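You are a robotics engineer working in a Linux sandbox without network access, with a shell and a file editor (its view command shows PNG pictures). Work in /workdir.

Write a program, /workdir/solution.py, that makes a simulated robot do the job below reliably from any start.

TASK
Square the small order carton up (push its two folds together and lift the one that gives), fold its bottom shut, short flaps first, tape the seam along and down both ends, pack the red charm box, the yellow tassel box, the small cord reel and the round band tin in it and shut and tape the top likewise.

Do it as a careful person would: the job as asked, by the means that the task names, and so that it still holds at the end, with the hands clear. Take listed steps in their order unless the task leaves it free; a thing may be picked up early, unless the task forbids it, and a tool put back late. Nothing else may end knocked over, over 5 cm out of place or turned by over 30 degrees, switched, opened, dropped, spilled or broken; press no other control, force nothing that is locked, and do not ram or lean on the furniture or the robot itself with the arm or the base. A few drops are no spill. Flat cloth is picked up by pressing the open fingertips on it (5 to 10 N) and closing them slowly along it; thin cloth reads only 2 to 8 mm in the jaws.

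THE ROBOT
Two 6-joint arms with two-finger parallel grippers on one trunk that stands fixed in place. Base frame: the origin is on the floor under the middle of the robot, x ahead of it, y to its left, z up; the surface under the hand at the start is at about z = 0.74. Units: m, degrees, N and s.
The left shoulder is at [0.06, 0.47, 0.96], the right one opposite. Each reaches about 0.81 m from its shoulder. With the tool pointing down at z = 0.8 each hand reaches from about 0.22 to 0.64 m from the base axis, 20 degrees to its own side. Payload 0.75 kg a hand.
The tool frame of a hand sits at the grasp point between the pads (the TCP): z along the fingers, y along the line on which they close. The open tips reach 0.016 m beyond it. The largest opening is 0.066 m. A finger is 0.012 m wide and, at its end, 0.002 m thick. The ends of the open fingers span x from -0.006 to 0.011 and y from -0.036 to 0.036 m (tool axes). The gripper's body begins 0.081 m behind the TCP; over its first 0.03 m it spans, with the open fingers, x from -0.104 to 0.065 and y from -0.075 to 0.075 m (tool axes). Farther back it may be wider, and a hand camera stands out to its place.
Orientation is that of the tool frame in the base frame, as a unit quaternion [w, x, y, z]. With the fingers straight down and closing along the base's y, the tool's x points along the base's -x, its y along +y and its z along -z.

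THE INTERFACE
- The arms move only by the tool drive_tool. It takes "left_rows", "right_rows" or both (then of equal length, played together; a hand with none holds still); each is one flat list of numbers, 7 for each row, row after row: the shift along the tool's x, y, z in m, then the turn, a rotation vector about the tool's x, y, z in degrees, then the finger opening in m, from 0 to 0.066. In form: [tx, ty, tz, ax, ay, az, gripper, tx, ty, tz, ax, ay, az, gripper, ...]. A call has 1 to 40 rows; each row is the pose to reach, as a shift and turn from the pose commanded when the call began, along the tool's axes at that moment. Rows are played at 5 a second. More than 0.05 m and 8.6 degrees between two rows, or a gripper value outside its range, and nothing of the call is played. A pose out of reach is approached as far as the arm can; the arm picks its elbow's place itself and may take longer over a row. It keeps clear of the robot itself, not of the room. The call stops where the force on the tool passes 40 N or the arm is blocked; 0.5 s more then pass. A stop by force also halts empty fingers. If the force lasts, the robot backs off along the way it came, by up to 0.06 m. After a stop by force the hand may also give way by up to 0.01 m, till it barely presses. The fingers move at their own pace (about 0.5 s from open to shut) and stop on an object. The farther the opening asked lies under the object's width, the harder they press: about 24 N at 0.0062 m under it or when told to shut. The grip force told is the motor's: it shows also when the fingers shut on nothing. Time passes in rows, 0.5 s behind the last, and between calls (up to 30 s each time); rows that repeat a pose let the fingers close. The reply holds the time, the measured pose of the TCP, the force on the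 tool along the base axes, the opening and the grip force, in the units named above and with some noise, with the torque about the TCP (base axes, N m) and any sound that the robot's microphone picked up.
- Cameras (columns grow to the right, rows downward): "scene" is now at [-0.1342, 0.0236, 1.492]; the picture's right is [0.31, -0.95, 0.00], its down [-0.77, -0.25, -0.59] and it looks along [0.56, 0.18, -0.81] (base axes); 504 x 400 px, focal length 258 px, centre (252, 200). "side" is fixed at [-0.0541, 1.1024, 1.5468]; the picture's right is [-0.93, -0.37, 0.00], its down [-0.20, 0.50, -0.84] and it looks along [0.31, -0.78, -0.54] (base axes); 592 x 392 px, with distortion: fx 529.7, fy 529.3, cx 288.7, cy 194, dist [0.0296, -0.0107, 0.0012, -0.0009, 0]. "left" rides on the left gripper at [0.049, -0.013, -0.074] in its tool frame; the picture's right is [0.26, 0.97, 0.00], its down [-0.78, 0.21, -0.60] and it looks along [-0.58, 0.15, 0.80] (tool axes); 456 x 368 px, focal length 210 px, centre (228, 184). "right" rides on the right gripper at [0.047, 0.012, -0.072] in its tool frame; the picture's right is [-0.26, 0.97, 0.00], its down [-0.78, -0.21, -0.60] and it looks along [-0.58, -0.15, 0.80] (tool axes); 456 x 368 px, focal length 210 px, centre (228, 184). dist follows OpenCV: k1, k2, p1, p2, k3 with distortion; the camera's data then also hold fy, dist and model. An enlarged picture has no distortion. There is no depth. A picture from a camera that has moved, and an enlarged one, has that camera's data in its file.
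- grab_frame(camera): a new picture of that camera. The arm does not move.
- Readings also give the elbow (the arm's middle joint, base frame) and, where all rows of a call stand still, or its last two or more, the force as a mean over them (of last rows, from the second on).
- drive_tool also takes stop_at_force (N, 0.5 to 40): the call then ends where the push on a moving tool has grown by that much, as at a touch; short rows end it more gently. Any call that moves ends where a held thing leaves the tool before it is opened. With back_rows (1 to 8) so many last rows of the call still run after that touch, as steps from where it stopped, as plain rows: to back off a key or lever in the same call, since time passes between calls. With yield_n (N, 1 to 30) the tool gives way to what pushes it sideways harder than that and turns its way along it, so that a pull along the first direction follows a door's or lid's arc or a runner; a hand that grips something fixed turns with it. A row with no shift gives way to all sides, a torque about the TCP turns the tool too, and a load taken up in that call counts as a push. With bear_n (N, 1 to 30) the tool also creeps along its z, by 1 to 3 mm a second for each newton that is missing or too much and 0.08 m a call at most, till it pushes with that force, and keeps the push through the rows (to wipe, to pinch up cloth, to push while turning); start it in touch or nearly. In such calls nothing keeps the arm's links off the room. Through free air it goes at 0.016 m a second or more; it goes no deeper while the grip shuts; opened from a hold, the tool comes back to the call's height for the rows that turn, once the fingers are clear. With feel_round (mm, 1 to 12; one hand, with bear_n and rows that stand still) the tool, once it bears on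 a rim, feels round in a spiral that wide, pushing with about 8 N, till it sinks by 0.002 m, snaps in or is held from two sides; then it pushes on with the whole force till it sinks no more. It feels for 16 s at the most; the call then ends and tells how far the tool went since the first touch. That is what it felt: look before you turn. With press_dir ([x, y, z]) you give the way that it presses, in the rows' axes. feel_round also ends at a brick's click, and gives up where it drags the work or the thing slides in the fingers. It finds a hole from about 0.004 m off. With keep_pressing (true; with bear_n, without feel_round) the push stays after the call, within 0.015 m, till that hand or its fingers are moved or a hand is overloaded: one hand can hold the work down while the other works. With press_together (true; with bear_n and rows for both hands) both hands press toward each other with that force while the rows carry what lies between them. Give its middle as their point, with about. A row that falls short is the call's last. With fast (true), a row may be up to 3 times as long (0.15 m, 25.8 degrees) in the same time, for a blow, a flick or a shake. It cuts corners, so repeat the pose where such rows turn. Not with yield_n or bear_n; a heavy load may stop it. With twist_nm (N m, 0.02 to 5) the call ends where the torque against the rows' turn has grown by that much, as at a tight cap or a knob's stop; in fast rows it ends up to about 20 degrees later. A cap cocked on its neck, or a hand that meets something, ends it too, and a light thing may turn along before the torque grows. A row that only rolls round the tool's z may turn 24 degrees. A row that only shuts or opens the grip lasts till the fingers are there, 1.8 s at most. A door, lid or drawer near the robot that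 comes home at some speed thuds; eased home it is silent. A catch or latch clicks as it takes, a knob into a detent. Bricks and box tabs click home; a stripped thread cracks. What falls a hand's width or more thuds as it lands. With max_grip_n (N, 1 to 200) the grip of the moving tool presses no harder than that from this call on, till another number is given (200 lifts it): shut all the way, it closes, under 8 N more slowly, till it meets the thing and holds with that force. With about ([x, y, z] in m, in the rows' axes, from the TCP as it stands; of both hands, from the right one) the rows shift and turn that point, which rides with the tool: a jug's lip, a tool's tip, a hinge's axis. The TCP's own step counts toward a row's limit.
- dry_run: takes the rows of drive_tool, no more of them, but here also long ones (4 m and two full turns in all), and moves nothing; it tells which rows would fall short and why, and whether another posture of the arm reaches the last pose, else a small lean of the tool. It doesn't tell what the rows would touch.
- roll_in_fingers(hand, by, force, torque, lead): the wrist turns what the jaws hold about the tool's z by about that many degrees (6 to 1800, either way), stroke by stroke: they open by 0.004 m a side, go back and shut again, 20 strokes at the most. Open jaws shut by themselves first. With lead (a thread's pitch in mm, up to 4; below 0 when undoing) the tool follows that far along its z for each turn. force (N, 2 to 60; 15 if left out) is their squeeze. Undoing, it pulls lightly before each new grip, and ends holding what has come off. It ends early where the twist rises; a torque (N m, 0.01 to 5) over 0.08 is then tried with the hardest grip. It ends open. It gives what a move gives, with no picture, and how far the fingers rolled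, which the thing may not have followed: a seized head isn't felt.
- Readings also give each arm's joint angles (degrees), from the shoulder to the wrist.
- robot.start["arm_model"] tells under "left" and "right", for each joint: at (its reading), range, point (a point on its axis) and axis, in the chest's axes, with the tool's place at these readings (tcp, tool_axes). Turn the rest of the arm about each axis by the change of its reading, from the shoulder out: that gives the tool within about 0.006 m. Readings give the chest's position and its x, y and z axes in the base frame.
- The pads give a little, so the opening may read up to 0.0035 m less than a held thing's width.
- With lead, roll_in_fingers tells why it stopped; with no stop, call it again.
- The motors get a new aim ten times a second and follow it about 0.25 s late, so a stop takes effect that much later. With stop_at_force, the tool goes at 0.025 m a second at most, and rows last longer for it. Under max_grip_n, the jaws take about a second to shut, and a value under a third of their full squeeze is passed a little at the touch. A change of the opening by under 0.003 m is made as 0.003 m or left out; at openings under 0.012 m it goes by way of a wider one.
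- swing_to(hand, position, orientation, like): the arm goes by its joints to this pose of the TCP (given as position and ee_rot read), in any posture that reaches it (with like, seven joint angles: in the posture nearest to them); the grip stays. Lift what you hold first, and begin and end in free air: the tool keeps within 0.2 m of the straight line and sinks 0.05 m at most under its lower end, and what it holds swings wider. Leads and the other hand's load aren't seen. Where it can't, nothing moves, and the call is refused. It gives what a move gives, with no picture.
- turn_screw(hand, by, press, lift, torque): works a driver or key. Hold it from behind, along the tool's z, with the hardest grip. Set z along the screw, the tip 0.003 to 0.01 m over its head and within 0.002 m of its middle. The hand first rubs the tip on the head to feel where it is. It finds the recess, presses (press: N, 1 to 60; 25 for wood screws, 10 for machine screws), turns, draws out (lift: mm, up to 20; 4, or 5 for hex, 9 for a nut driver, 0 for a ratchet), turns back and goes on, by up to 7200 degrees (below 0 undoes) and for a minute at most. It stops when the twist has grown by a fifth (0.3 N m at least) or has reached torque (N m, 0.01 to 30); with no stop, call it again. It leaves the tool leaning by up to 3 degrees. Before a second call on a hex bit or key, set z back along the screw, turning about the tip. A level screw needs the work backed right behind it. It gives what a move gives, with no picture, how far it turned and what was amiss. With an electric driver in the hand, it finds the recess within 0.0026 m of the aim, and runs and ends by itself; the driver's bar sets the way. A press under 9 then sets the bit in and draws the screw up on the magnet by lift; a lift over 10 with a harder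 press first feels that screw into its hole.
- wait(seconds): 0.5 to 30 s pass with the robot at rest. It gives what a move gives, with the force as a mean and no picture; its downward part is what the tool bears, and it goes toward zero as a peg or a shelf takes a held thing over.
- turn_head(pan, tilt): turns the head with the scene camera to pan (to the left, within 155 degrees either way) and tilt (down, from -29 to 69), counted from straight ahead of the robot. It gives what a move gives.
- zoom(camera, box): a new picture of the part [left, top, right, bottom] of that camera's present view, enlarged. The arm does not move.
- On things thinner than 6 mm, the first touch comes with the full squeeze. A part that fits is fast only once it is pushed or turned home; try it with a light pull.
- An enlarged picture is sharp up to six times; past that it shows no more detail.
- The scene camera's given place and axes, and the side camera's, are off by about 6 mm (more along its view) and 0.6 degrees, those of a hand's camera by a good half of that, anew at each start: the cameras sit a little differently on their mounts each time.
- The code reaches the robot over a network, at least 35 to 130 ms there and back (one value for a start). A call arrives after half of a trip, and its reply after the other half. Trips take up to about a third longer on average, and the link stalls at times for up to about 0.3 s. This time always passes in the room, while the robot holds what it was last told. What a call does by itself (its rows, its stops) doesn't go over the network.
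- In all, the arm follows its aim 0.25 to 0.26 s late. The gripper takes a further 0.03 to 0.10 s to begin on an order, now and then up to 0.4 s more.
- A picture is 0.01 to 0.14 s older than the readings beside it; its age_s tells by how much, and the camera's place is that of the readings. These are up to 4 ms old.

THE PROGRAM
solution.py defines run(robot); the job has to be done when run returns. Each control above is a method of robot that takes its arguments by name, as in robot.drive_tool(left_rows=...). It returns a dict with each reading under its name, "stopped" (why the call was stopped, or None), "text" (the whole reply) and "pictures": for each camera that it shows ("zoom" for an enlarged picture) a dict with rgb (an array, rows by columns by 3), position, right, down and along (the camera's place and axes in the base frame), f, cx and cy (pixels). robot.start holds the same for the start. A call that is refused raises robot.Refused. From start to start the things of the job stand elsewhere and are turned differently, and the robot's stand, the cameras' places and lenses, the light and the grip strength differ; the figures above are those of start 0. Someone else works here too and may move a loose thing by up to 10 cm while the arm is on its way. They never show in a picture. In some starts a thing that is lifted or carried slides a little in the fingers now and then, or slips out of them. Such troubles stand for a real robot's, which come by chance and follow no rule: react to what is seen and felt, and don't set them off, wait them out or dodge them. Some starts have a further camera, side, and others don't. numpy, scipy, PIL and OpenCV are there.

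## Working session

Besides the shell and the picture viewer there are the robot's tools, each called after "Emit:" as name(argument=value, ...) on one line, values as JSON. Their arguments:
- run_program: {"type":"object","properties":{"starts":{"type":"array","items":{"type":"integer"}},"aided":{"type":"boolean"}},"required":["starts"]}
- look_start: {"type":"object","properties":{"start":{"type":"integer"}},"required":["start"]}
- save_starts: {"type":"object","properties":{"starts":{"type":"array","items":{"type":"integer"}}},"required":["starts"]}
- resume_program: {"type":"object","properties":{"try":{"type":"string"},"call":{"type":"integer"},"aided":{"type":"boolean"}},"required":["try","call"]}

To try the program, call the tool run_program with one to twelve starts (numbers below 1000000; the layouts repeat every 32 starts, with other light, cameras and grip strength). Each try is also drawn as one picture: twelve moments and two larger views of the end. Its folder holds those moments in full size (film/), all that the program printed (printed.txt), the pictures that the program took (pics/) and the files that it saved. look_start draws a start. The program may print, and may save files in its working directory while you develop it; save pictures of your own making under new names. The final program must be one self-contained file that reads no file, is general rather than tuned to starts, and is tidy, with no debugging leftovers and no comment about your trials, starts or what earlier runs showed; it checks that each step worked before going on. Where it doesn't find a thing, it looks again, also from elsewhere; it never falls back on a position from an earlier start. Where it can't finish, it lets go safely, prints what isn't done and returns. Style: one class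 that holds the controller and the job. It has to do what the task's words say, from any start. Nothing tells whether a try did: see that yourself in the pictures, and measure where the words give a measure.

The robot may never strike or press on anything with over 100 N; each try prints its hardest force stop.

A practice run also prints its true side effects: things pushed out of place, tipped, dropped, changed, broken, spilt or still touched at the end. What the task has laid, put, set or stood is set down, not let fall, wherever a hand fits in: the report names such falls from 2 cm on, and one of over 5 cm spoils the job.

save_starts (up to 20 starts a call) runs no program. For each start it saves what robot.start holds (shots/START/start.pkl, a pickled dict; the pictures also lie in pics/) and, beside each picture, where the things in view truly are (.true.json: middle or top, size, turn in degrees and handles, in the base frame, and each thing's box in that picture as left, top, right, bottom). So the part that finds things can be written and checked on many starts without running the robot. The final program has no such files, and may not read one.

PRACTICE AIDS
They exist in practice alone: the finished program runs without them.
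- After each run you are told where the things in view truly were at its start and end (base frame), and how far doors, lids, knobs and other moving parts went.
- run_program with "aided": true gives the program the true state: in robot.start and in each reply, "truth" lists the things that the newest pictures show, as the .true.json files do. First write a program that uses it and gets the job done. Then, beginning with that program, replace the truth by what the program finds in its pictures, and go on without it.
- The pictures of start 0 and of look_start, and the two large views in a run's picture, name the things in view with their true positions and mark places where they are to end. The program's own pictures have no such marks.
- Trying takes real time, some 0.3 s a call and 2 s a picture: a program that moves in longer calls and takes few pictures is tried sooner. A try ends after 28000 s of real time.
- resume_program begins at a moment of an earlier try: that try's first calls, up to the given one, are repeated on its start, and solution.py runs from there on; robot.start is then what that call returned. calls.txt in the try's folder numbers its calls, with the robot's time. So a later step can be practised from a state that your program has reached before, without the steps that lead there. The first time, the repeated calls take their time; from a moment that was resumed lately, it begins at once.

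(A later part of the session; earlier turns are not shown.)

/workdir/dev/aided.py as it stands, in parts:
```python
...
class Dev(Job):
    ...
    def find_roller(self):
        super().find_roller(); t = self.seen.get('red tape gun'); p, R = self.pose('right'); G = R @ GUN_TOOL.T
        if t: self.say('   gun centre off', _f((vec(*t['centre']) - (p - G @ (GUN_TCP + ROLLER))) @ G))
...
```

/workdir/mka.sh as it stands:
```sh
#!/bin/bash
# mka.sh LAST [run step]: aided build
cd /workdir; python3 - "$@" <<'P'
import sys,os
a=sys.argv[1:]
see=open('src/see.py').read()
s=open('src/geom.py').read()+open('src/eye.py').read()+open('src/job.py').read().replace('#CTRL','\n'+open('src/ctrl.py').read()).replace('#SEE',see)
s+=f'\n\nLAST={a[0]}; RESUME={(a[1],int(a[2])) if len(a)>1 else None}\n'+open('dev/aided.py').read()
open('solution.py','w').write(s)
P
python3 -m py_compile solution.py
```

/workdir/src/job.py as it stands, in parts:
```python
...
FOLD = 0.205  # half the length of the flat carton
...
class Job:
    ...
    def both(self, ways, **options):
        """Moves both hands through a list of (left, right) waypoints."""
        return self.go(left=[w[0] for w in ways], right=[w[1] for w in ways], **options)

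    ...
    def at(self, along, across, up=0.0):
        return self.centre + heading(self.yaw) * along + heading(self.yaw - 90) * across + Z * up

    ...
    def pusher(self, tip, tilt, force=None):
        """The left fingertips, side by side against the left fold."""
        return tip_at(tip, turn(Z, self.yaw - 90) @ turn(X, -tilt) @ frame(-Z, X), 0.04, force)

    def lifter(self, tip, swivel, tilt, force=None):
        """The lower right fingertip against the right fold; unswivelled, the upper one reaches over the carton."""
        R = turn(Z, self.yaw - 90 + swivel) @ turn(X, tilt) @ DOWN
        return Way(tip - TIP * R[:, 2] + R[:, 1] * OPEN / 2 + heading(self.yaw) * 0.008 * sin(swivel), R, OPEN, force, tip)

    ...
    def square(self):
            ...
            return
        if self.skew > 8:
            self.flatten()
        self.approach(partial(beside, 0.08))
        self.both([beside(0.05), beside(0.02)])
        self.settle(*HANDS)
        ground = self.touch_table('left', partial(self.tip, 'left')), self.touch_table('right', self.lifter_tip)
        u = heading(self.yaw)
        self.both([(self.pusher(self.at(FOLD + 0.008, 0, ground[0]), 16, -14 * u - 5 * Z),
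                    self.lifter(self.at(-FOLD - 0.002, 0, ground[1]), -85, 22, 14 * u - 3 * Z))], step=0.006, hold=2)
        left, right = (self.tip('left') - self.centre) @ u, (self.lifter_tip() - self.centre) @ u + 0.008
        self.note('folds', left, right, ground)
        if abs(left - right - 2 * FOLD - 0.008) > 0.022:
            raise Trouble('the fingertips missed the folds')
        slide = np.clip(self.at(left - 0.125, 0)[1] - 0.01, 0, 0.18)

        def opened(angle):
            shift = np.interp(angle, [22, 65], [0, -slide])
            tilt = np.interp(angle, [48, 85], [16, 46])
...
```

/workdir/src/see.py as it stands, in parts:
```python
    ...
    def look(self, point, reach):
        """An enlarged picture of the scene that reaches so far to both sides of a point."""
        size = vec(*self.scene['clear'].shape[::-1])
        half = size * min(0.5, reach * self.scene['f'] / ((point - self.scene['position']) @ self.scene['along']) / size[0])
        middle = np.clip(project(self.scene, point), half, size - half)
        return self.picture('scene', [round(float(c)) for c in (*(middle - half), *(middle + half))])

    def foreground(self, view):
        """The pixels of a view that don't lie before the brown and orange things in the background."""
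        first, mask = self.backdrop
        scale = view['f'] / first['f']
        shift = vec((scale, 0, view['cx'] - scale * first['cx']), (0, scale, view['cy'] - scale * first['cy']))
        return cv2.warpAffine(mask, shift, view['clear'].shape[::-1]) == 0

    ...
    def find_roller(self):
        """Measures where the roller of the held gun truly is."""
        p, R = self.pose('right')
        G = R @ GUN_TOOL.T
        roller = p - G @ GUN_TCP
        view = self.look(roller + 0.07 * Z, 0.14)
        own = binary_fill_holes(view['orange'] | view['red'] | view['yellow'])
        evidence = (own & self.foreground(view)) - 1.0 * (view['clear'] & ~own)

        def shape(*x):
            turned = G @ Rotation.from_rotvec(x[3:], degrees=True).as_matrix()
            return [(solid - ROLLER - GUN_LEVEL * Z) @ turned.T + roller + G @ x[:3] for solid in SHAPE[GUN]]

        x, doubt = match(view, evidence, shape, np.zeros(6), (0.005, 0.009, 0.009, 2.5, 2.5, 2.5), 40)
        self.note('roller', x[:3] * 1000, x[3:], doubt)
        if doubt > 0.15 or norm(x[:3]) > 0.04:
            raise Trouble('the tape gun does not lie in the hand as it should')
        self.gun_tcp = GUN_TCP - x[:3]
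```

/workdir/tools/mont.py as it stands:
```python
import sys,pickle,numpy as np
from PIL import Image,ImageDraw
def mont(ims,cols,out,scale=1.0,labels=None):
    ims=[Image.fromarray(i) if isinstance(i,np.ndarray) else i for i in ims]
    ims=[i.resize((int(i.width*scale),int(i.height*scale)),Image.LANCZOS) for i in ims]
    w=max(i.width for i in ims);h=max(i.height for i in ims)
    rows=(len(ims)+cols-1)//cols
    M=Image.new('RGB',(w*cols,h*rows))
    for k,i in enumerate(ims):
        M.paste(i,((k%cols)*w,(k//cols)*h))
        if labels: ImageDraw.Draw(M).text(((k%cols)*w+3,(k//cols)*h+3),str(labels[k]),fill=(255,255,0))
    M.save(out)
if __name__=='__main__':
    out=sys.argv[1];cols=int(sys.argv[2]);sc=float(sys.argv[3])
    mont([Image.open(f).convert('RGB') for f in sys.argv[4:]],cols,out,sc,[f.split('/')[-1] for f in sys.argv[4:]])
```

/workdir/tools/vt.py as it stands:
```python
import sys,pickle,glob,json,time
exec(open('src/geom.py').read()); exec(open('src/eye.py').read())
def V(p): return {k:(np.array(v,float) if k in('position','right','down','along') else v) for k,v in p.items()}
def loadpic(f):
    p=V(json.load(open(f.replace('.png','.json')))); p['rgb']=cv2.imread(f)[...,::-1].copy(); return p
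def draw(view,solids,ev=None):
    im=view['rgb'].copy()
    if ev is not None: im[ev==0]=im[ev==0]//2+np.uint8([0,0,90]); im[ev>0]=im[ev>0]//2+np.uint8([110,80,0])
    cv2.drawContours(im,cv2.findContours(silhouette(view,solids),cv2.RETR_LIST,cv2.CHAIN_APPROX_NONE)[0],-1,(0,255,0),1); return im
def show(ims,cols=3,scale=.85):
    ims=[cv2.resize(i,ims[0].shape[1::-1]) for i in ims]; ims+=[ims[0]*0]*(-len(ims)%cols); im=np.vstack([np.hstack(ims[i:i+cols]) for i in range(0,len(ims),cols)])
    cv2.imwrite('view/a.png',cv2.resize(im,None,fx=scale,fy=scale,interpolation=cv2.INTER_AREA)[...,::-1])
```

```bash
cd /workdir && cat src/eye.py dev/aided.py tools/sum.py; ls runs | tail -3
```

```text
# Tints as logarithms of red over green and green over blue.
TINTS = {'grey': (0, 0), 'kraft': (0.2, 0.32), 'orange': (0.45, 0.68), 'yellow': (0.2, 1.1), 'red': (1.0, 0.1), 'blue': (-0.22, -0.42)}


def colours(rgb):
    """Sorts the pixels of a picture by their tint, and the untinted ones by their brightness too."""
    light = np.log(cv2.GaussianBlur(rgb.astype(np.float32), (0, 0), 0.8) + 4)
    tint = -np.diff(light, axis=-1)
    tint -= np.median(tint[np.abs(tint).max(-1) < 0.15], 0)
    nearest = np.linalg.norm(tint[:, :, None] - np.float32(list(TINTS.values())), axis=-1).argmin(-1)
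    masks = {name: nearest == k for k, name in enumerate(TINTS)}
    light = light[..., 1] - np.percentile(light[..., 1][masks['grey']], 40)
    return {**masks, 'white': masks['grey'] & (light > 0.7), 'light': light}


def project(view, points):
    d = points - view['position']
    depth = np.maximum(d @ view['along'], 0.01)
    return np.stack([view['cx'] + view['f'] * (d @ view['right']) / depth, view['cy'] + view['f'] * (d @ view['down']) / depth], -1)


def unproject(view, pixels, height):
    """The points at a given height that pixels show."""
    offsets = (np.asarray(pixels, float) - (view['cx'], view['cy'])) / view['f']
    rays = view['along'] + offsets @ np.array([view['right'], view['down']])
    return view['position'] + rays * (height - view['position'][2]) / np.minimum(rays[..., 2:], -0.05)


def sample(view, channel, points):
    columns, rows = np.clip(project(view, points), 0, vec(*view[channel].shape[::-1]) - 1).astype(int).T
    return view[channel][rows, columns]


def remounted(view, error):
    """A view whose camera is shifted along and turned about its own axes."""
    axes = np.array([view['right'], view['down'], view['along']])
    right, down, along = Rotation.from_rotvec(error[3:], degrees=True).as_matrix().T @ axes
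    return {**view, 'position': view['position'] + error[:3] @ axes, 'right': right, 'down': down, 'along': along}


def cuboid(low, high):
    return np.array([(x, y, z) for x in (low[0], high[0]) for y in (low[1], high[1]) for z in (low[2], high[2])])


def drum(radius, low, high, centre=(0, 0)):
    return np.array([(centre[0] + radius * cos(a), centre[1] + radius * sin(a), z) for a in range(0, 360, 15) for z in (low, high)])


def placed(solids, x, y, yaw):
    R = turn(Z, yaw)
    return [solid @ R.T + (x, y, 0) for solid in solids]


def silhouette(view, solids):
    """The mask that the convex hulls of these sets of points cover in a view."""
    mask = np.zeros(view['rgb'].shape[:2], np.uint8)
    for solid in solids:
        cv2.fillConvexPoly(mask, cv2.convexHull((16 * project(view, solid) - 8).astype(np.int32)), 1, shift=4)
    return mask


def match(view, evidence, shape, guess, spread, stiffness=0.0):
    """Finds the parameters at which a shape's silhouette covers the most evidence (1 for it, -1 against it).

    Returns them with the share of the telling pixels in and round the silhouette that contradict it."""
    guess, spread, evidence = vec(*guess), vec(*spread), evidence.astype(np.float32)

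    def cost(x):
        mask = silhouette(view, shape(*guess + x * spread))
        return stiffness * x @ x - cv2.mean(evidence, mask)[0] * cv2.countNonZero(mask)

    x = np.zeros(len(guess))
    for size in (1, -0.4, 0.15):
        simplex = x + size * np.eye(len(x) + 1, len(x))
        x = minimize(cost, x, method='Nelder-Mead', options={'initial_simplex': simplex, 'xatol': 0.01, 'fatol': 5}).x
    mask = silhouette(view, shape(*guess + x * spread))
    near = cv2.dilate(mask, np.ones((15, 15))) > 0
    wrong = ((evidence * (2.0 * mask - 1) < 0) & near).sum()
    return guess + x * spread, (wrong + 1) / (((evidence > 0) & near).sum() + wrong + 1)


def blobs(mask, thinnest=3):
    """The pixels of each connected patch of a mask, the largest first."""
    count, labels = cv2.connectedComponents(cv2.morphologyEx(mask.astype(np.uint8), cv2.MORPH_OPEN, np.ones((thinnest, thinnest))))
    return sorted((np.argwhere(labels == k)[:, ::-1] + 0.5 for k in range(1, count)), key=len, reverse=True)


def footprint(view, pixels, height):
    """Middle, yaw, length and width of the rectangle round a patch that lies at a given height."""
    middle, (length, width), yaw = cv2.minAreaRect(unproject(view, pixels, height)[:, :2].astype(np.float32))
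    return vec(*middle, height), yaw + 90 * (width > length), max(length, width), min(length, width)


def carton(stance, skew, near=0.0, far=0.0, short=0.0):
    """The walls and flaps of the carton about its middle, x along it; the angles are those of the upper flaps."""
    side = 0.173 * vec(-cos(skew), sin(skew), 0)
    corners = [END * X - side / 2, -END * X - side / 2, -END * X + side / 2, END * X + side / 2]
    faces = []
    for a, b, angle, length in zip(corners, corners[1:] + corners[:1], (far, short, near, short), (0.086, 0.078) * 2):
        along, rim = unit(b - a), 0.051 * Z
        faces.append([a - rim, b - rim, b + rim, a + rim])
        flaps = [(rim, Z * cos(angle) + np.cross(along, Z) * sin(angle))] + [(-rim, -Z)] * (stance != 'top')
        faces += [[p + level + s * length * way for p in (a + 0.005 * along, b - 0.005 * along) for s in (0, 1)] for level, way in flaps]
    if stance == 'top':
        faces.append([corner - rim for corner in corners])
    if stance in RIM:
        return np.array(faces) + (RIM[stance] - 0.051) * Z
    return np.array(faces)[..., [0, 2, 1]] + (TABLE + 0.002 + side[1] / 2) * Z


def discs(view, centres, radii):
    """The mask that balls cover in a view."""
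    mask = np.zeros(view['rgb'].shape[:2], np.uint8)
    for pixel, radius, depth in zip(project(view, centres), radii, (centres - view['position']) @ view['along']):
        if depth > radius:
            cv2.circle(mask, [int(c) for c in pixel], int(view['f'] * radius / depth), 1, -1)
    return mask
import time, pickle, json, os, traceback
LAY = pickle.load(open('/workdir/dev/layouts.pkl', 'rb')); BACK = pickle.load(open('/workdir/dev/back.pkl', 'rb'))
def _f(v, k=1000): return ','.join('%.0f' % (x * k) for x in np.ravel(v))

def small(v):
    if isinstance(v, tuple): return small(v[0]), v[1]
    return {k: x for k, x in v.items() if k in ('position', 'right', 'down', 'along', 'f', 'cx', 'cy', 'clear')}

MAXTR = 2
class Dev(Job):
    def __init__(self, robot):
        self.calls = 0; self.T = {}; self.seen = {}; self.out = open('log.txt', 'w', buffering=1); self.sounds = []
        super().__init__(robot); self.take(robot.start)
    def say(self, *a): print(*a, file=self.out)
    def take(self, r):
        self.seen = {t['name'].replace('small order carton ', ''): t for t in r.get('truth') or []}; self.T.update(self.seen)
    def call(self, name, **kw):
        r = super().call(name, **kw); self.calls += 1
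        if r.get('pictures'): self.take(r)
        for l in r['text'].split('\n'):
            if 'heard' in l: self.sounds.append(l.split('heard:')[-1].strip()[:30])
            elif name == 'drive_tool' and not r.get('stopped') and not l.startswith(('t:', 'left_', 'right_', 'chest', 'head', 'left joints', 'right joints', 'stops so far')): self.say('   TEXT', self.calls, l[:130])
        if r.get('stopped'):
            self.say('   STOP', self.calls, str(r['stopped'])[:100])
            if 'limit' in str(r['stopped']):
                self.hard = getattr(self, 'hard', 0) + 1
        return r
    def peek(self, P=None, half=.3):
        p = self.scene; d = (self.centre if P is None else vec(*P)) - p['position']; z = d @ p['along']
        u, v = p['cx'] + p['f'] * (d @ p['right']) / z, p['cy'] + p['f'] * (d @ p['down']) / z
        h = min(half * p['f'] / z, 252); k = 400 / 504; u = np.clip(u, h, 504 - h); v = np.clip(v, h * k, 400 - h * k)
        return self.call('zoom', camera='scene', box=[int(round(x)) for x in (u - h, v - h * k, u + h, v + h * k)])['pictures']['zoom']
    def true_carton(self):
        T = self.T
        if self.stance == 'lying' and self.skew < 8:
            a, b = vec(*T['left wall']['centre']), vec(*T['back wall']['centre'])
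            return vec(*((.17 * a + .24 * b) / .41)[:2], TABLE), azimuth(a - b)
        if 'small order carton' not in self.seen: self.say('   no front wall'); return self.centre, self.yaw
        f = T['small order carton']; yaw = self.yaw + wrap(f['yaw'] - self.yaw, 180)
        if self.stance == 'lying': return vec(*f['centre'][:2], TABLE), yaw
        return vec(*f['centre'][:2], RIM[self.stance]) + heading(yaw - 90) * .085 * (1 if self.stance == 'bottom' else -1), yaw
    def state(self):
        s = ''
        if 'left wall' in self.seen: s += 'wall%.0f' % self.seen['left wall']['now']
        if self.stance in RIM:
            for n, t in self.seen.items():
                if n.endswith(self.stance + ' flap'):
                    d = vec(*t['pivot']) - self.centre; a, b = d @ heading(self.yaw), d @ heading(self.yaw - 90)
                    s += ' ' + ({'left': 'L', 'right': 'R'}.get(n.split()[0]) or ('F' if b > 0 else 'N')) + '%.0f' % t['now']
        f = self.seen.get('small order carton')
        if f and self.skew > 8:
            c, yaw = self.true_carton(); d = c - self.centre
            s += ' d(%s) yaw%.0f z%.0f t%s' % (_f([d @ heading(self.yaw), d @ heading(self.yaw - 90)]), yaw, f['centre'][2] * 1000, f.get('tilt'))
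        return s
    def note(self, tag, *a):
        if tag == 'trouble': self.say('!TROUBLE', a[0][:90]); self.tr = getattr(self, 'tr', 0) + 1
        if tag == 'trouble' and self.tr > MAXTR: self.note('end'); raise RuntimeError('dev stop')
        if tag == 'trouble': return
        if tag == 'fit': self.last = a; return
        if tag in ('tips', 'roller', 'taped'): return self.say('  ', tag, *[str(np.round(x, 2 if np.ndim(x) == 0 or tag == 'taped' else 0).tolist()).replace(' ', '').replace('.0,', ',').replace('.0]', ']') for x in a])
        self.peek(self.things[a[0]][0] if a and isinstance(a[0], str) and a[0] in self.things else None)
        s = f'[{self.calls}|{self.now["t"]:.0f}] {tag} ' + ' '.join(x.split()[-2] if isinstance(x, str) else str(np.round(x, 3).tolist()).replace(' ', '') for x in a) + ':'
        for h in HANDS:
            if norm(self.goal[h].p - vec(0.33, 0.4 * SIDE[h], 1.12)) > .01: s += f' {h[0].upper()} e({_f(self.pose(h)[0] - self.goal[h].p)}) F({_f(self.force(h), 1)}) g{self.width(h) * 1000:.0f}'
        if a and isinstance(a[0], str) and a[0] in self.seen:
            t = self.seen[a[0]]; h = 'left' if 'box' in a[0] else 'right'; s += f' item-tcp({_f((vec(*t["centre"]) - self.pose(h)[0]) @ self.pose(h)[1])}) t{t.get("tilt")}'
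        elif tag == 'roll':
            t = self.seen.get('red tape gun'); p, R = self.pose('right'); G = R @ GUN_TOOL.T; r = p - G @ self.gun_tcp - self.centre; A = np.array([heading(self.yaw), heading(self.yaw - 90), Z])
            s = f'[{self.calls}] roll {a[0]} read({_f(A @ r)}) F({_f(A @ self.force("right"), 1)}) g{self.width("right") * 1000:.1f}' + (f' gun({_f((vec(*t["centre"]) - (p - G @ (GUN_TCP + ROLLER))) @ G)}) t{t["tilt"]}/{np.degrees(np.arccos(G[2, 2])):.0f}' if t else '') + ' | ' + self.state()
        else: s += ' | ' + self.state()
        self.say(s, *dict.fromkeys(self.sounds)); self.sounds = []
    fine = False
    def both(self, ways, **kw):
        if not self.fine or len(ways) < 2: return super().both(ways, **kw)
        for w in ways: super().both([w], **kw); self.note('.')
    def sight_carton(self, *a):
        old = self.centre, self.yaw; ok = super().sight_carton(*a); new = self.centre, self.yaw
        s = ''
        if self.seen:
            try:
                c, yaw = self.true_carton(); d = new[0] - c
                if self.stance == 'lying' and self.skew > 8: d -= heading(yaw) * -.0865 * cos(self.seen['left wall']['now'])
                s = 'E(%s,%.0f)' % (_f([d @ heading(yaw), d @ heading(yaw - 90)]), wrap(new[1] - yaw))
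                self.centre, self.yaw = old; s += ' ' + self.state(); self.centre, self.yaw = new
            except KeyError: pass
        self.say(f'[{self.calls}]   carton', ('' if ok else 'BAD') + '%.0f%%' % (100 * self.last[0]), s, '|', np.round(self.last[1]).astype(int).tolist()); return ok
    def fit_thing(self, name, view, guesses):
        ok = super().fit_thing(name, view, guesses); t = self.seen.get('red ' + name if name == GUN else name)
        self.say(f'[{self.calls}]   thing', name.split()[-2][:3], ('' if ok else 'BAD') + '%.0f%%' % (100 * self.last[1]), 'E(%s,%.0f)' % (_f((self.things[name][0] - t['centre'])[:2]), wrap(self.things[name][1] - t['yaw'], 180) * (SIZE[name][0] > .06)) if t and ok else ''); return ok
    def calibrate_head(self):
        super().calibrate_head()
        try: c, yaw = self.true_carton(); self.say('   head', _f(self.centre - c), '%.1f' % wrap(self.yaw - yaw))
        except KeyError: pass
    def find_roller(self):
        super().find_roller(); t = self.seen.get('red tape gun'); p, R = self.pose('right'); G = R @ GUN_TOOL.T
        if t: self.say('   gun centre off', _f((vec(*t['centre']) - (p - G @ (GUN_TCP + ROLLER))) @ G))
    def inside(self):
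        self.peek(half=.2); s = ''
        for n in (YELLOW, RED, TIN, REEL):
            if n not in self.things and n in self.seen:
                t = self.seen[n]; d = vec(*t['centre']) - self.centre
                s += ' %s(%s) y%.0f t%s' % (n.split()[-2], _f([d @ heading(self.yaw), d @ heading(self.yaw - 90), d[2]]), wrap(t['yaw'] - self.yaw, 180), t.get('tilt'))
        self.say('   inside', s, self.state())
    def run(self):
        first, last = 0, LAST
        if self.robot.start['t'] > 0:
            first = RESUME[1]; self.__dict__.update(pickle.load(open(f'/workdir/runs/{RESUME[0]}/st{first}.pkl', 'rb'))); self.goal = {h: Way(*w) for h, w in self.goal.items()}
        for i, (what, step) in list(enumerate(self.plan()))[first:last]:
            d = {k: v for k, v in self.__dict__.items() if k not in ('robot', 'now', 'out')}; d['goal'] = {h: tuple(w) for h, w in self.goal.items()}
            d.update({k: small(d[k]) for k in ('scene', 'backdrop') if k in d}); pickle.dump(d, open(f'st{i}.pkl', 'wb')); self.say(f'## {i} {what} @{self.calls}')
            try: self.attempt(step)
            except Exception as e:
                self.say('FAILED', repr(e), [f'{f.name}:{f.lineno}' for f in traceback.extract_tb(e.__traceback__)][1:]); return
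            if what.startswith('pack'): self.inside()

def run(robot):
    Dev(robot).run()
"""sum.py [regex-from]: short digest of the last run's logs"""
import sys,glob,re
N=sorted(glob.glob('/workdir/runs/*'))[-1].split('/')[-1].split('_')[0]
for d in sorted(glob.glob(f'/workdir/runs/{N}_*')):
    try: L=open(d+'/log.txt').read().split('\n')
    except OSError: print(d,'no log'); continue
    out=[]; step=''; last=''
    for i,l in enumerate(L):
        if l.startswith('##'): step=l.split()[1]+l.split()[-1]; continue
        m=re.match(r'\[\d+\]   carton (.*)',l)
        if m:
            s=re.sub(r' z(876|792|742) t(90|0)$','',m[1]); s=re.sub(r' [LRNF]-?[012]\b','',s)
            out.append(f'{step}:{s}')
        elif 'STOP' in l and 'held thing' not in l or 'TEXT' in l or 'FAILED' in l or l.startswith('!'): out.append('\n  '+step+' '+l.strip()[:170]+'\n ')
        elif ' roll ' in l:
            g=re.search(r'gun\(([^)]*)\)',l); bad=g and max(abs(int(x)) for x in g[1].split(','))>7
            out.append(('GUN'+g[1] if bad else '')+'~'+''.join(x[0] for x in re.findall('rip|snap',l)))
        elif 'inside' in l: last=l.split('wall')[0].strip()
    print(d.split('/')[-1],' '.join(out),'\n ',last)
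066_start35
066_start36
067_start3
```

```bash
cd /workdir && ./mka.sh 99 && echo ok
```

```text
ok
```

Emit:
run_program(starts=[0], aided=true)

```text
start 0: the program ran to its end; ended at 417 s after 239 calls; force stops 1, the hardest at 40 N; side effects: order carton back bottom is still touched; order carton front bottom is still touched; order gun is still touched; picture: runs/068_start0/film.png
truly, at the start (base frame, m): small order carton middle [0.432, 0.135, 0.742], turned -90.0 degrees; red charm box middle [0.384, 0.394, 0.758], turned -149.0 degrees; small order carton inside top [0.387, 0.135, 0.828], turned -90.0 degrees; yellow tassel box middle [0.562, 0.394, 0.756], turned 148.0 degrees; small cord reel middle [0.285, -0.196, 0.759], turned 19.0 degrees; round band tin middle [0.524, -0.213, 0.755], turned 101.0 degrees; small order carton left bottom flap middle [0.342, 0.17, 0.749], turned to 0.0 degrees (shut 90.0, open 0.0); small order carton left wall middle [0.432, 0.17, 0.749], turned to 2.0 degrees (shut 90.0, open 0.0); small order carton front bottom flap middle [0.338, 0.135, 0.742], turned to 0.0 degrees (shut 90.0, open 0.0); small order carton back bottom flap middle [0.338, -0.035, 0.752], turned to 0.0 degrees (shut 90.0, open 0.0); small order carton left top flap middle [0.522, 0.17, 0.749], turned to 0.0 degrees (shut 90.0, open 0.0); small order carton back wall middle [0.432, -0.035, 0.752], turned to 178.0 degrees (shut 90.0, open 0.0); small order carton front top flap middle [0.526, 0.135, 0.742], turned to 0.0 degrees (shut 90.0, open 0.0); small order carton back top flap middle [0.526, -0.035, 0.752], turned to 0.0 degrees (shut 90.0, open 0.0)
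truly, at the end (base frame, m): small order carton middle [0.343, -0.153, 0.876], turned -31.0 degrees; red charm box middle [0.384, 0.394, 0.758], turned -149.0 degrees; yellow tassel box middle [0.562, 0.394, 0.756], turned 148.0 degrees; small cord reel middle [0.279, -0.466, 0.759], turned 0.0 degrees; round band tin middle [0.558, -0.2, 0.755], turned 117.0 degrees; small order carton left bottom flap middle [0.322, -0.041, 0.919], turned to 96.2 degrees (shut 90.0, open 0.0); small order carton front bottom flap middle [0.365, -0.116, 0.93], turned to 86.0 degrees (shut 90.0, open 0.0); red tape gun middle [0.55, -0.177, 1.12], turned -26.0 degrees; small order carton back bottom flap middle [0.416, -0.045, 0.929], turned to 87.7 degrees (shut 90.0, open 0.0); small order carton left wall middle [0.286, -0.017, 0.876], turned to 87.8 degrees (shut 90.0, open 0.0); small order carton back wall middle [0.438, -0.008, 0.876], turned to 92.2 degrees (shut 90.0, open 0.0); small order carton left top flap middle [0.286, -0.017, 0.787], turned to 0.0 degrees (shut 90.0, open 0.0); small order carton front top flap middle [0.343, -0.153, 0.783], turned to 0.4 degrees (shut 90.0, open 0.0); small order carton back top flap middle [0.438, -0.009, 0.783], turned to 1.1 degrees (shut 90.0, open 0.0)
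truly, parts that move: small order carton left bottom flap turns from 90 (shut) to 0 (open) degrees: 0 at the start, 0 to 157.9 on the way, 96.2 at the end; small order carton left wall turns from 90 (shut) to 0 (open) degrees: 2 at the start, 2 to 135 on the way, 87.8 at the end; small order carton front bottom flap turns from 90 (shut) to 0 (open) degrees: 0 at the start, 0 to 90.8 on the way, 86 at the end; small order carton back bottom flap turns from 90 (shut) to 0 (open) degrees: 0 at the start, 0 to 90.4 on the way, 87.7 at the end; small order carton left top flap turns from 90 (shut) to 0 (open) degrees: 0 at the start, 0 to 0 on the way, 0 at the end; small order carton back wall turns from 90 (shut) to 0 (open) degrees: 178 at the start, 45 to 178 on the way, 92.2 at the end; small order carton front top flap turns from 90 (shut) to 0 (open) degrees: 0 at the start, -0.9 to 11.4 on the way, 0.4 at the end; small order carton back top flap turns from 90 (shut) to 0 (open) degrees: 0 at the start, -0.9 to 2.1 on the way, 1.1 at the end
```

```bash
cd /workdir && cat runs/068_start0/log.txt | cut -c1-220
```

```text
## 0 find the things @0
   head -2,2,0 -0.3
[22]   thing cha 1% E(-2,0,-0)
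[23]   thing cha 0% E(-2,-0,-0)
[24]   thing tas 6% E(-6,0,0)
[25]   thing tas 3% E(-2,0,-0)
[26]   thing cor 7% E(-0,1,0)
[27]   thing cor 4% E(-1,1,0)
[28]   thing ban 13% E(1,1,-0)
[29]   thing ban 8% E(0,1,0)
[30]   thing tap 4% E(2,-0,0)
[31]   thing tap 6% E(-1,3,-0)
   tips [[1,3],[-5,1]]
   tips [[-1,1],[3,-1]]
## 1 make room @37
[38|35] aside band [0.524,-0.212,0.755] [0.57,-0.2,0.755]: item-tcp(-194,179,372) t0
[39]   thing ban 8% E(-0,1,0)
[41]   thing ban 3% E(11,-2,0)
[45]   thing ban 2% E(10,-3,0)
[50|46] at band: R e(1,1,4) F(-1,-1,1) g66 item-tcp(19,-2,8) t0
[53|50] gripped band: R e(3,1,4) F(-4,-2,3) g50 item-tcp(20,-1,7) t0
[60]   thing ban 8% E(-0,1,-0)
[61|61] aside cord [0.284,-0.195,0.759] [0.28,-0.46,0.759]: item-tcp(45,199,366) t0
[62]   thing cor 2% E(3,-1,0)
[64]   thing cor 3% E(1,8,-0)
[66]   thing cor 3% E(1,9,-0)
[69|71] at cord: R e(2,1,0) F(-1,-1,1) g66 item-tcp(13,1,2) t0
[72|75] gripped cord: R e(2,3,0) F(-1,-1,0) g49 item-tcp(14,-1,0) t0
[79]   thing cor 5% E(-2,3,-0)
## 2 square the carton @79
[82]   carton 1% E(1,-1,-0) wall2 | [4, 0, 0]
[87|104] touch 0.744: L e(0,0,0) F(-6,3,9) g41 R e(-0,1,-1) F(-1,0,1) g66 | wall2
[89|107] touch 0.742: L e(0,-0,0) F(-4,2,8) g41 R e(0,0,0) F(-2,-2,7) g66 | wall2
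   STOP 90 stopped in row 5 (left hand): the force on the tool passed its limit at 40 N (the readings are from 
!TROUBLE stopped in row 5 (left hand): the force on the tool passed its limit at 40 N (the readings
[95]   carton 1% E(5,-2,-1) wall2 | [4, 0, 0]
[98]   carton 1% E(1,-1,-0) wall2 | [4, 0, 0]
[102|135] touch 0.744: L e(0,0,0) F(-4,2,10) g41 R e(-1,1,-0) F(0,-0,1) g66 | wall2
[104|138] touch 0.742: L e(0,0,0) F(-2,2,10) g40 R e(0,0,0) F(-2,-2,8) g66 | wall2
[106|140] folds 0.222 -0.19 [0.004,0.002]: L e(7,9,0) F(0,19,17) g40 R e(-9,17,-0) F(-5,-12,11) g66 | wall2
[108|142] opened 22: L e(-0,-5,-1) F(5,11,2) g40 R e(2,-7,-8) F(-1,-16,2) g66 | wall22
[110|145] opened 50: L e(4,8,-2) F(-3,12,11) g40 R e(-8,6,-7) F(0,-3,-0) g66 | wall50
[112|148] opened 85: L e(11,13,3) F(-2,16,20) g40 R e(3,-3,-3) F(-2,-5,3) g66 | wall79
[116|158] leaning : L e(-4,1,-6) F(0,-0,-1) g40 R e(-7,4,3) F(-10,-12,19) g66 | wall135 d(20,0) yaw93 z742 t0
[119]   carton 2% E(0,-1,-1) wall79 d(17,-2) yaw93 z742 t0 | [81, 0, 0]
## 3 stand the carton up @119
[122]   carton 2% E(0,-1,-1) wall79 d(16,1) yaw93 z742 t0 | [81, 0, 0]
[125|184] clamped : L e(1,3,-1) F(-5,15,3) g60 R e(1,-1,3) F(-2,-13,3) g0 | wall87 d(5,7) yaw92 z742 t0
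[127|187] clamped : L e(1,2,-4) F(-0,11,-2) g60 R e(-0,-2,-2) F(2,-10,-2) g0 | wall87 d(4,8) yaw92 z868 t0
[129|191] clamped : L e(-1,-1,-3) F(-0,9,-2) g60 R e(0,-4,1) F(-0,-11,-0) g0 | wall88 d(-4,-131) yaw100 z949 t89
[131|193] clamped : L e(3,-1,2) F(-2,9,1) g60 R e(5,-3,4) F(-1,-12,5) g0 | wall89 R-0 L0 F0 d(-2,0) yaw100 z876 t90
[133]   carton 1% E(-1,-2,-0) wall89 R-0 L0 F0 d(-2,1) yaw100 z876 t90 | [91, 1, -1]
[135]   carton 1% E(-1,-1,0) wall89 R-0 L0 F0 N1 d(1,1) yaw100 z876 t90 | [91, 1, 0]
## 4 fold the short bottom flaps @135
[138]   carton 1% E(-1,-0,0) wall89 R-0 L0 N1 F0 d(1,1) yaw100 z876 t90 | [91, 1, 0]
[140|207] shorts in : L e(4,2,2) F(-2,3,4) g66 R e(9,-5,4) F(-1,-5,4) g66 | wall91 R87 L90 F0 N1 d(-7,-2) yaw100 z876 t90
   STOP 141 stopped in row 4 (left hand): the held thing left the tool; the commanded pose is now the measured o
[144|213] shorts bent : L e(1,-2,3) F(2,-4,2) g21 R e(0,0,2) F(3,2,2) g22 | wall93 R158 L158 F0 N1 d(-7,-7) yaw99 z877 t90
[147]   carton 1% E(4,2,-0) wall92 L101 R101 N1 F0 d(-4,-7) yaw100 z876 t90 | [88, -1, 1]
## 5 fold the near bottom flap @147
[150]   carton 0% E(4,-1,0) wall92 N1 L101 F0 R101 d(-4,-2) yaw100 z876 t90 | [88, 1, -1]
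[152|244] held : L e(3,1,2) F(5,-2,1) g50 R e(1,-1,-3) F(-1,-2,0) g0 | wall92 L111 N1 F0 R99 d(-4,-3) yaw100 z876 t90
[154|249] near down : L e(-2,-1,0) F(1,-1,0) g50 R e(-4,1,-2) F(-1,-6,9) g0 | wall88 L112 N91 F0 R97 d(7,-9) yaw101 z877 t90
[158]   carton 1% E(-3,-2,-0) wall88 N54 L98 F0 R97 d(7,-8) yaw101 z876 t90 | [92, 53, 0]
## 6 fold the far bottom flap @158
[161]   carton 0% E(-2,-2,-0) wall88 R97 L98 N54 F0 d(3,2) yaw101 z876 t90 | [92, 53, -1]
[164|279] clamped : L e(0,4,0) F(-8,20,8) g60 R e(11,-11,-1) F(2,-16,-1) g0 | wall88 L97 R97 N53 F0 d(-1,8) yaw103 z876 t90
[166|281] clamped : L e(5,6,0) F(-8,22,6) g60 R e(7,-11,-1) F(7,-12,-0) g0 | wall88 L97 R97 N54 F0 d(-112,3) yaw101 z876 t90
[168|284] clamped : L e(-1,-1,-2) F(-11,11,2) g60 R e(7,-11,2) F(7,-7,0) g0 | wall88 L97 R97 N53 F0 d(-2,-2) yaw149 z877 t90
[171]   carton 1% E(1,1,-0) wall88 R96 L97 N54 F0 d(-1,2) yaw148 z876 t90 | [90, 52, 0]
[174]   carton 1% E(1,1,0) wall88 F0 N54 L97 R96 d(-1,-1) yaw148 z876 t90 | [92, 52, 0]
[176|303] far down : L e(5,6,0) F(-4,7,9) g0 R e(1,2,3) F(-1,-2,2) g0 | wall88 F90 L96 N53 R96 d(-0,1) yaw149 z876 t90
[179]   carton 2% E(1,1,0) wall88 F53 N53 L96 R96 d(-1,-0) yaw148 z876 t90 | [91, 52, 52]
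## 7 tape the bottom @179
[185|330] tent : L e(-0,0,1) F(2,-1,8) g45 R e(-2,1,3) F(0,1,-0) g0 | wall88 L96 N87 F88 R96 d(-1,-1) yaw148 z876 t90
[186]   thing tap 6% 
[188]   thing tap 7% E(4,3,-4)
[192]   thing tap 7% E(7,1,-4)
[195|339] at tape: L e(-0,0,0) F(2,-1,8) g45 R e(1,0,-1) F(-2,1,0) g44 | wall88 L96 N88 F89 R96 d(-2,-0) yaw148 z876 t90
[198|342] gripped tape: L e(0,1,-0) F(2,-2,8) g45 R e(1,-0,-2) F(-3,-2,4) g22 | wall88 L96 N89 F90 R96 d(-2,-0) yaw148 z876 t90
[200]   carton 1% E(2,0,1) wall88 L96 N89 F90 R96 d(-2,-0) yaw148 z876 t90 | [92, 90, 90]
   roller [0,14,-5] [-7,1,1] 0.41
!TROUBLE the tape gun does not lie in the hand as it should
[214]   carton 5% E(-1,-0,-0)  N54 R96 F53 L96 d(1,1) yaw149 z876 t90 | [91, 90, 90]
[220|391] tent : L e(0,-2,5) F(2,-2,7) g46 | wall88 L96 N83 F86 d(1,-1) yaw149 z876 t90
[221]   thing tap 6% E(-1,2,0)
[224]   thing tap 6% E(6,1,-4)
[226]   thing tap 6% E(8,-1,-4)
[229|403] at tape: L e(0,-1,3) F(2,-1,7) g46 R e(-2,-1,-2) F(-0,-0,1) g44 | wall88 L96 N85 F87 d(1,0) yaw149 z876 t90
[232|406] gripped tape: L e(1,-1,3) F(1,-2,7) g46 R e(-1,-1,-2) F(-3,-2,4) g22 | wall88 L96 N85 F87 d(1,0) yaw149 z876 t90
[234]   carton 2% E(0,0,-0) wall88 L96 N86 F87 d(1,0) yaw149 z876 t90 | [93, 90, 90]
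   roller [2,14,-2] [-7,1,1] 0.37
!TROUBLE the tape gun does not lie in the hand as it should
[239|417] end : L e(0,-1,2) F(1,-1,7) g46 R e(-0,1,2) F(3,2,-4) g22 | wall88 L96 N86 F88 d(-0,-0) yaw149 z876 t90
FAILED RuntimeError('dev stop') ['attempt:593', 'note:1341']
```

```bash
cd /workdir && ls runs/068_start0/pics | sed -n 1,400p | grep -E '^(20[0-9]|23[5-9])' | head -20; cat tools/pics.py; cat tools/cv.py; sed -n 200,206p runs/068_start0/calls.txt | cut -c1-120
```

```text
200_zoom.json
200_zoom.png
204_zoom.json
204_zoom.png
206_zoom.json
206_zoom.png
237_zoom.json
237_zoom.png
"""pics.py run scale cols call [call..]: montage of the pictures taken at these calls"""
import sys,glob,os,subprocess
run=glob.glob(f'runs/{sys.argv[1]}*')[0]; calls=[l.split() for l in open(run+'/calls.txt')]
z=[int(c[0]) for c in calls if c[3] in('zoom','grab_frame')]
F=sorted(f for f in glob.glob(run+'/pics/*.png') if not f.split('/')[-1].startswith('000'))
zf=[f for f in F if 'zoom' in f]; zz=[int(c[0]) for c in calls if c[3]=='zoom'][-len(zf):]
subprocess.run(['python3','tools/mont.py','view/a.png',sys.argv[3],sys.argv[2]]+[zf[min(range(len(zz)),key=lambda i:abs(zz[i]-int(c)))] for c in sys.argv[4:]],check=True); print('ok')
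exec(open('tools/vt.py').read())
PAL={'grey':(60,60,60),'white':(255,255,255),'kraft':(170,140,90),'orange':(255,120,0),'yellow':(255,255,0),'red':(255,0,0),'blue':(0,80,255)}
def classes(v):
    m=colours(v['rgb']); im=v['rgb']*0
    for k,c in PAL.items(): im[m[k]]=c
    return im
if __name__=='__main__':
    ims=[]
    for f in sys.argv[1:]:
        v=loadpic(f); ims+=[v['rgb'],classes(v)]
    show(ims[::2]+ims[1::2],len(ims)//2,min(1.3,2.7/(len(ims)//2)))
200 345.4 s zoom
201 350.8 s drive_tool
202 351.6 s drive_tool
203 352.4 s drive_tool
204 352.6 s zoom
205 354.7 s drive_tool
206 357.1 s drive_tool
```

```bash
cd /workdir && ls runs/068_start0/pics | wc -l; python3 tools/cv.py runs/068_start0/pics/206_zoom.png; cat tools/vt.py
```

```text
194
import sys,pickle,glob,json,time
exec(open('src/geom.py').read()); exec(open('src/eye.py').read())
def V(p): return {k:(np.array(v,float) if k in('position','right','down','along') else v) for k,v in p.items()}
def loadpic(f):
    p=V(json.load(open(f.replace('.png','.json')))); p['rgb']=cv2.imread(f)[...,::-1].copy(); return p
def draw(view,solids,ev=None):
    im=view['rgb'].copy()
    if ev is not None: im[ev==0]=im[ev==0]//2+np.uint8([0,0,90]); im[ev>0]=im[ev>0]//2+np.uint8([110,80,0])
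    cv2.drawContours(im,cv2.findContours(silhouette(view,solids),cv2.RETR_LIST,cv2.CHAIN_APPROX_NONE)[0],-1,(0,255,0),1); return im
def show(ims,cols=3,scale=.85):
    ims=[cv2.resize(i,ims[0].shape[1::-1]) for i in ims]; ims+=[ims[0]*0]*(-len(ims)%cols); im=np.vstack([np.hstack(ims[i:i+cols]) for i in range(0,len(ims),cols)])
    cv2.imwrite('view/a.png',cv2.resize(im,None,fx=scale,fy=scale,interpolation=cv2.INTER_AREA)[...,::-1])
```

```bash
cd /workdir && ls runs/068_start0/pics/*.png | xargs -n1 basename | tail -22 | tr '\n' ' '; grep -E 'zoom|grab' runs/068_start0/calls.txt | tail -22 | awk '{printf "%s:%s ",$1,$4}'
```

```text
200_zoom.png 204_zoom.png 206_zoom.png 210_zoom.png 216_zoom.png 217_zoom.png 220_right.png 224_right.png 227_zoom.png 230_zoom.png 232_zoom.png 237_zoom.png 248_zoom.png 255_zoom.png 256_zoom.png 259_right.png 261_right.png 264_zoom.png 267_zoom.png 269_zoom.png 274_zoom.png 275_zoom.png 171:zoom 174:zoom 176:zoom 179:zoom 185:zoom 186:zoom 188:grab_frame 192:grab_frame 195:zoom 198:zoom 200:zoom 204:zoom 214:zoom 220:zoom 221:zoom 224:grab_frame 226:grab_frame 229:zoom 232:zoom 234:zoom 238:zoom 239:zoom 
```

```bash
cd /workdir && cat >> tools/vt.py <<'E'
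def picfile(run,call):
    run=glob.glob(f'runs/{run}*')[0]; calls=[l.split() for l in open(run+'/calls.txt')]
    F=sorted((f for f in glob.glob(run+'/pics/*.png') if not f.split('/')[-1].startswith('000')),key=lambda f:int(f.split('/')[-1].split('_')[0]))
    for kind,pat in (('zoom',('zoom',)),('grab_frame',('left','right'))):
        cs=[int(c[0]) for c in calls if c[3]==kind]
        if int(call) in cs:
            fs=[f for f in F if f.split('_')[-1][:-4] in pat]
            if kind=='zoom': return fs[cs.index(int(call))-len(cs)]
            return fs[max(-len(fs),cs.index(int(call))-len(cs))]
E
sed -i 's/for f in sys.argv\[1:\]:/for f in [picfile(sys.argv[1],c) for c in sys.argv[2:]]:/' tools/cv.py && python3 tools/cv.py 068 204 && echo ok
```

```text
ok
```

View /workdir/view/a.png

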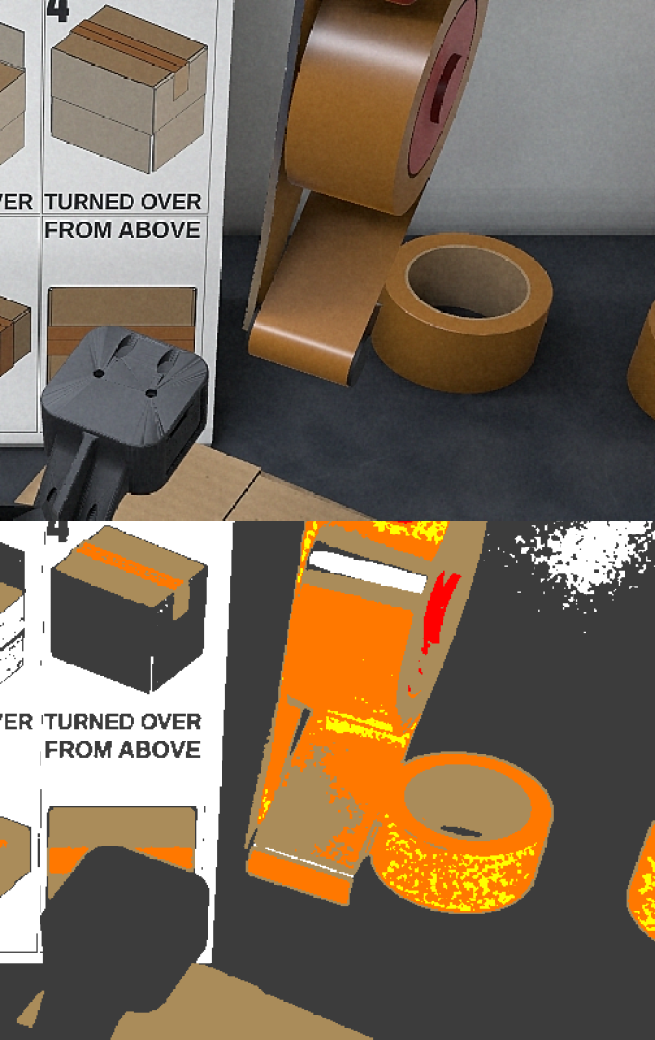

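```bash
cd /workdir && python3 - <<'E'
import re
def sub(f,a,b):
    s=open(f).read(); assert s.count(a)==1,(f,a,s.count(a)); open(f,'w').write(s.replace(a,b))
sub('src/see.py',"""        view = self.look(roller + 0.07 * Z, 0.14)
        own = binary_fill_holes(view['orange'] | view['red'] | view['yellow'])
        evidence = (own & self.foreground(view)) - 1.0 * (view['clear'] & ~own)
""","""        view = self.look(roller + 0.07 * Z, 0.17)
        own = binary_fill_holes(~view['grey'] & ~view['blue'])
        evidence = (own & self.foreground(view)) - 1.0 * (view['clear'] & ~own & ~view['white'])
""")
sub('src/job.py',"""        self.both([(self.pusher(self.at(FOLD + 0.008, 0, ground[0]), 16, -14 * u - 5 * Z),
                    self.lifter(self.at(-FOLD - 0.002, 0, ground[1]), -85, 22, 14 * u - 3 * Z))], step=0.006, hold=2)
""","""        self.both([(self.pusher(self.at(FOLD + 0.008, 0, ground[0]), 16, -push * u - (1 + push / 7) * Z),
                    self.lifter(self.at(-FOLD - 0.002, 0, ground[1]), -85, 22, push * u - 3 * Z)) for push in range(0, 15, 2)], step=0.006, hold=2)
""")
sub('dev/aided.py',"""        super().find_roller(); t =""","""        try: super().find_roller()
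        finally: self.roller_truth()
    def roller_truth(self):
        t =""")
E
cat > tools/sub.py <<'E'
def sub(f,a,b):
    s=open(f).read(); assert s.count(a)==1,(f,a,s.count(a)); open(f,'w').write(s.replace(a,b))
E
./mka.sh 99 068_start0 7
```

```text
(no output)
```

Emit:
resume_program(try="068_start0", call=179, aided=true)

```text
start 0: the program ran to its end; ended at 500 s after 102 calls; force stops 1, the hardest at 40 N; side effects: order gun is still touched; picture: runs/069_start0/film.png
truly, at the start (base frame, m): small order carton middle [0.432, 0.135, 0.742], turned -90.0 degrees; red charm box middle [0.384, 0.394, 0.758], turned -149.0 degrees; small order carton inside top [0.387, 0.135, 0.828], turned -90.0 degrees; yellow tassel box middle [0.562, 0.394, 0.756], turned 148.0 degrees; small cord reel middle [0.285, -0.196, 0.759], turned 19.0 degrees; round band tin middle [0.524, -0.213, 0.755], turned 101.0 degrees; small order carton left bottom flap middle [0.342, 0.17, 0.749], turned to 0.0 degrees (shut 90.0, open 0.0); small order carton left wall middle [0.432, 0.17, 0.749], turned to 2.0 degrees (shut 90.0, open 0.0); small order carton front bottom flap middle [0.338, 0.135, 0.742], turned to 0.0 degrees (shut 90.0, open 0.0); small order carton back bottom flap middle [0.338, -0.035, 0.752], turned to 0.0 degrees (shut 90.0, open 0.0); small order carton left top flap middle [0.522, 0.17, 0.749], turned to 0.0 degrees (shut 90.0, open 0.0); small order carton back wall middle [0.432, -0.035, 0.752], turned to 178.0 degrees (shut 90.0, open 0.0); small order carton front top flap middle [0.526, 0.135, 0.742], turned to 0.0 degrees (shut 90.0, open 0.0); small order carton back top flap middle [0.526, -0.035, 0.752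], turned to 0.0 degrees (shut 90.0, open 0.0)
truly, at the end (base frame, m): small order carton middle [0.345, -0.155, 0.876], turned -31.0 degrees; red charm box middle [0.384, 0.394, 0.758], turned -149.0 degrees; small order carton inside top [0.39, -0.081, 0.921], turned -31.0 degrees; yellow tassel box middle [0.562, 0.394, 0.756], turned 148.0 degrees; small cord reel middle [0.279, -0.466, 0.759], turned 0.0 degrees; round band tin middle [0.558, -0.2, 0.755], turned 117.0 degrees; red tape gun middle [0.314, -0.406, 1.355], turned -42.0 degrees
truly, parts that move: small order carton left bottom flap turns from 90 (shut) to 0 (open) degrees: 0 at the start, 0 to 157.9 on the way, 96.3 at the end; small order carton left wall turns from 90 (shut) to 0 (open) degrees: 2 at the start, 2 to 135 on the way, 87.7 at the end; small order carton front bottom flap turns from 90 (shut) to 0 (open) degrees: 0 at the start, 0 to 90.8 on the way, 90.3 at the end; small order carton back bottom flap turns from 90 (shut) to 0 (open) degrees: 0 at the start, 0 to 90.4 on the way, 90.4 at the end; small order carton left top flap turns from 90 (shut) to 0 (open) degrees: 0 at the start, 0 to 0 on the way, 0 at the end; small order carton back wall turns from 90 (shut) to 0 (open) degrees: 178 at the start, 45 to 178 on the way, 92.3 at the end; small order carton front top flap turns from 90 (shut) to 0 (open) degrees: 0 at the start, -0.9 to 11.4 on the way, 3 at the end; small order carton back top flap turns from 90 (shut) to 0 (open) degrees: 0 at the start, -2.2 to 3.1 on the way, 1 at the end
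```

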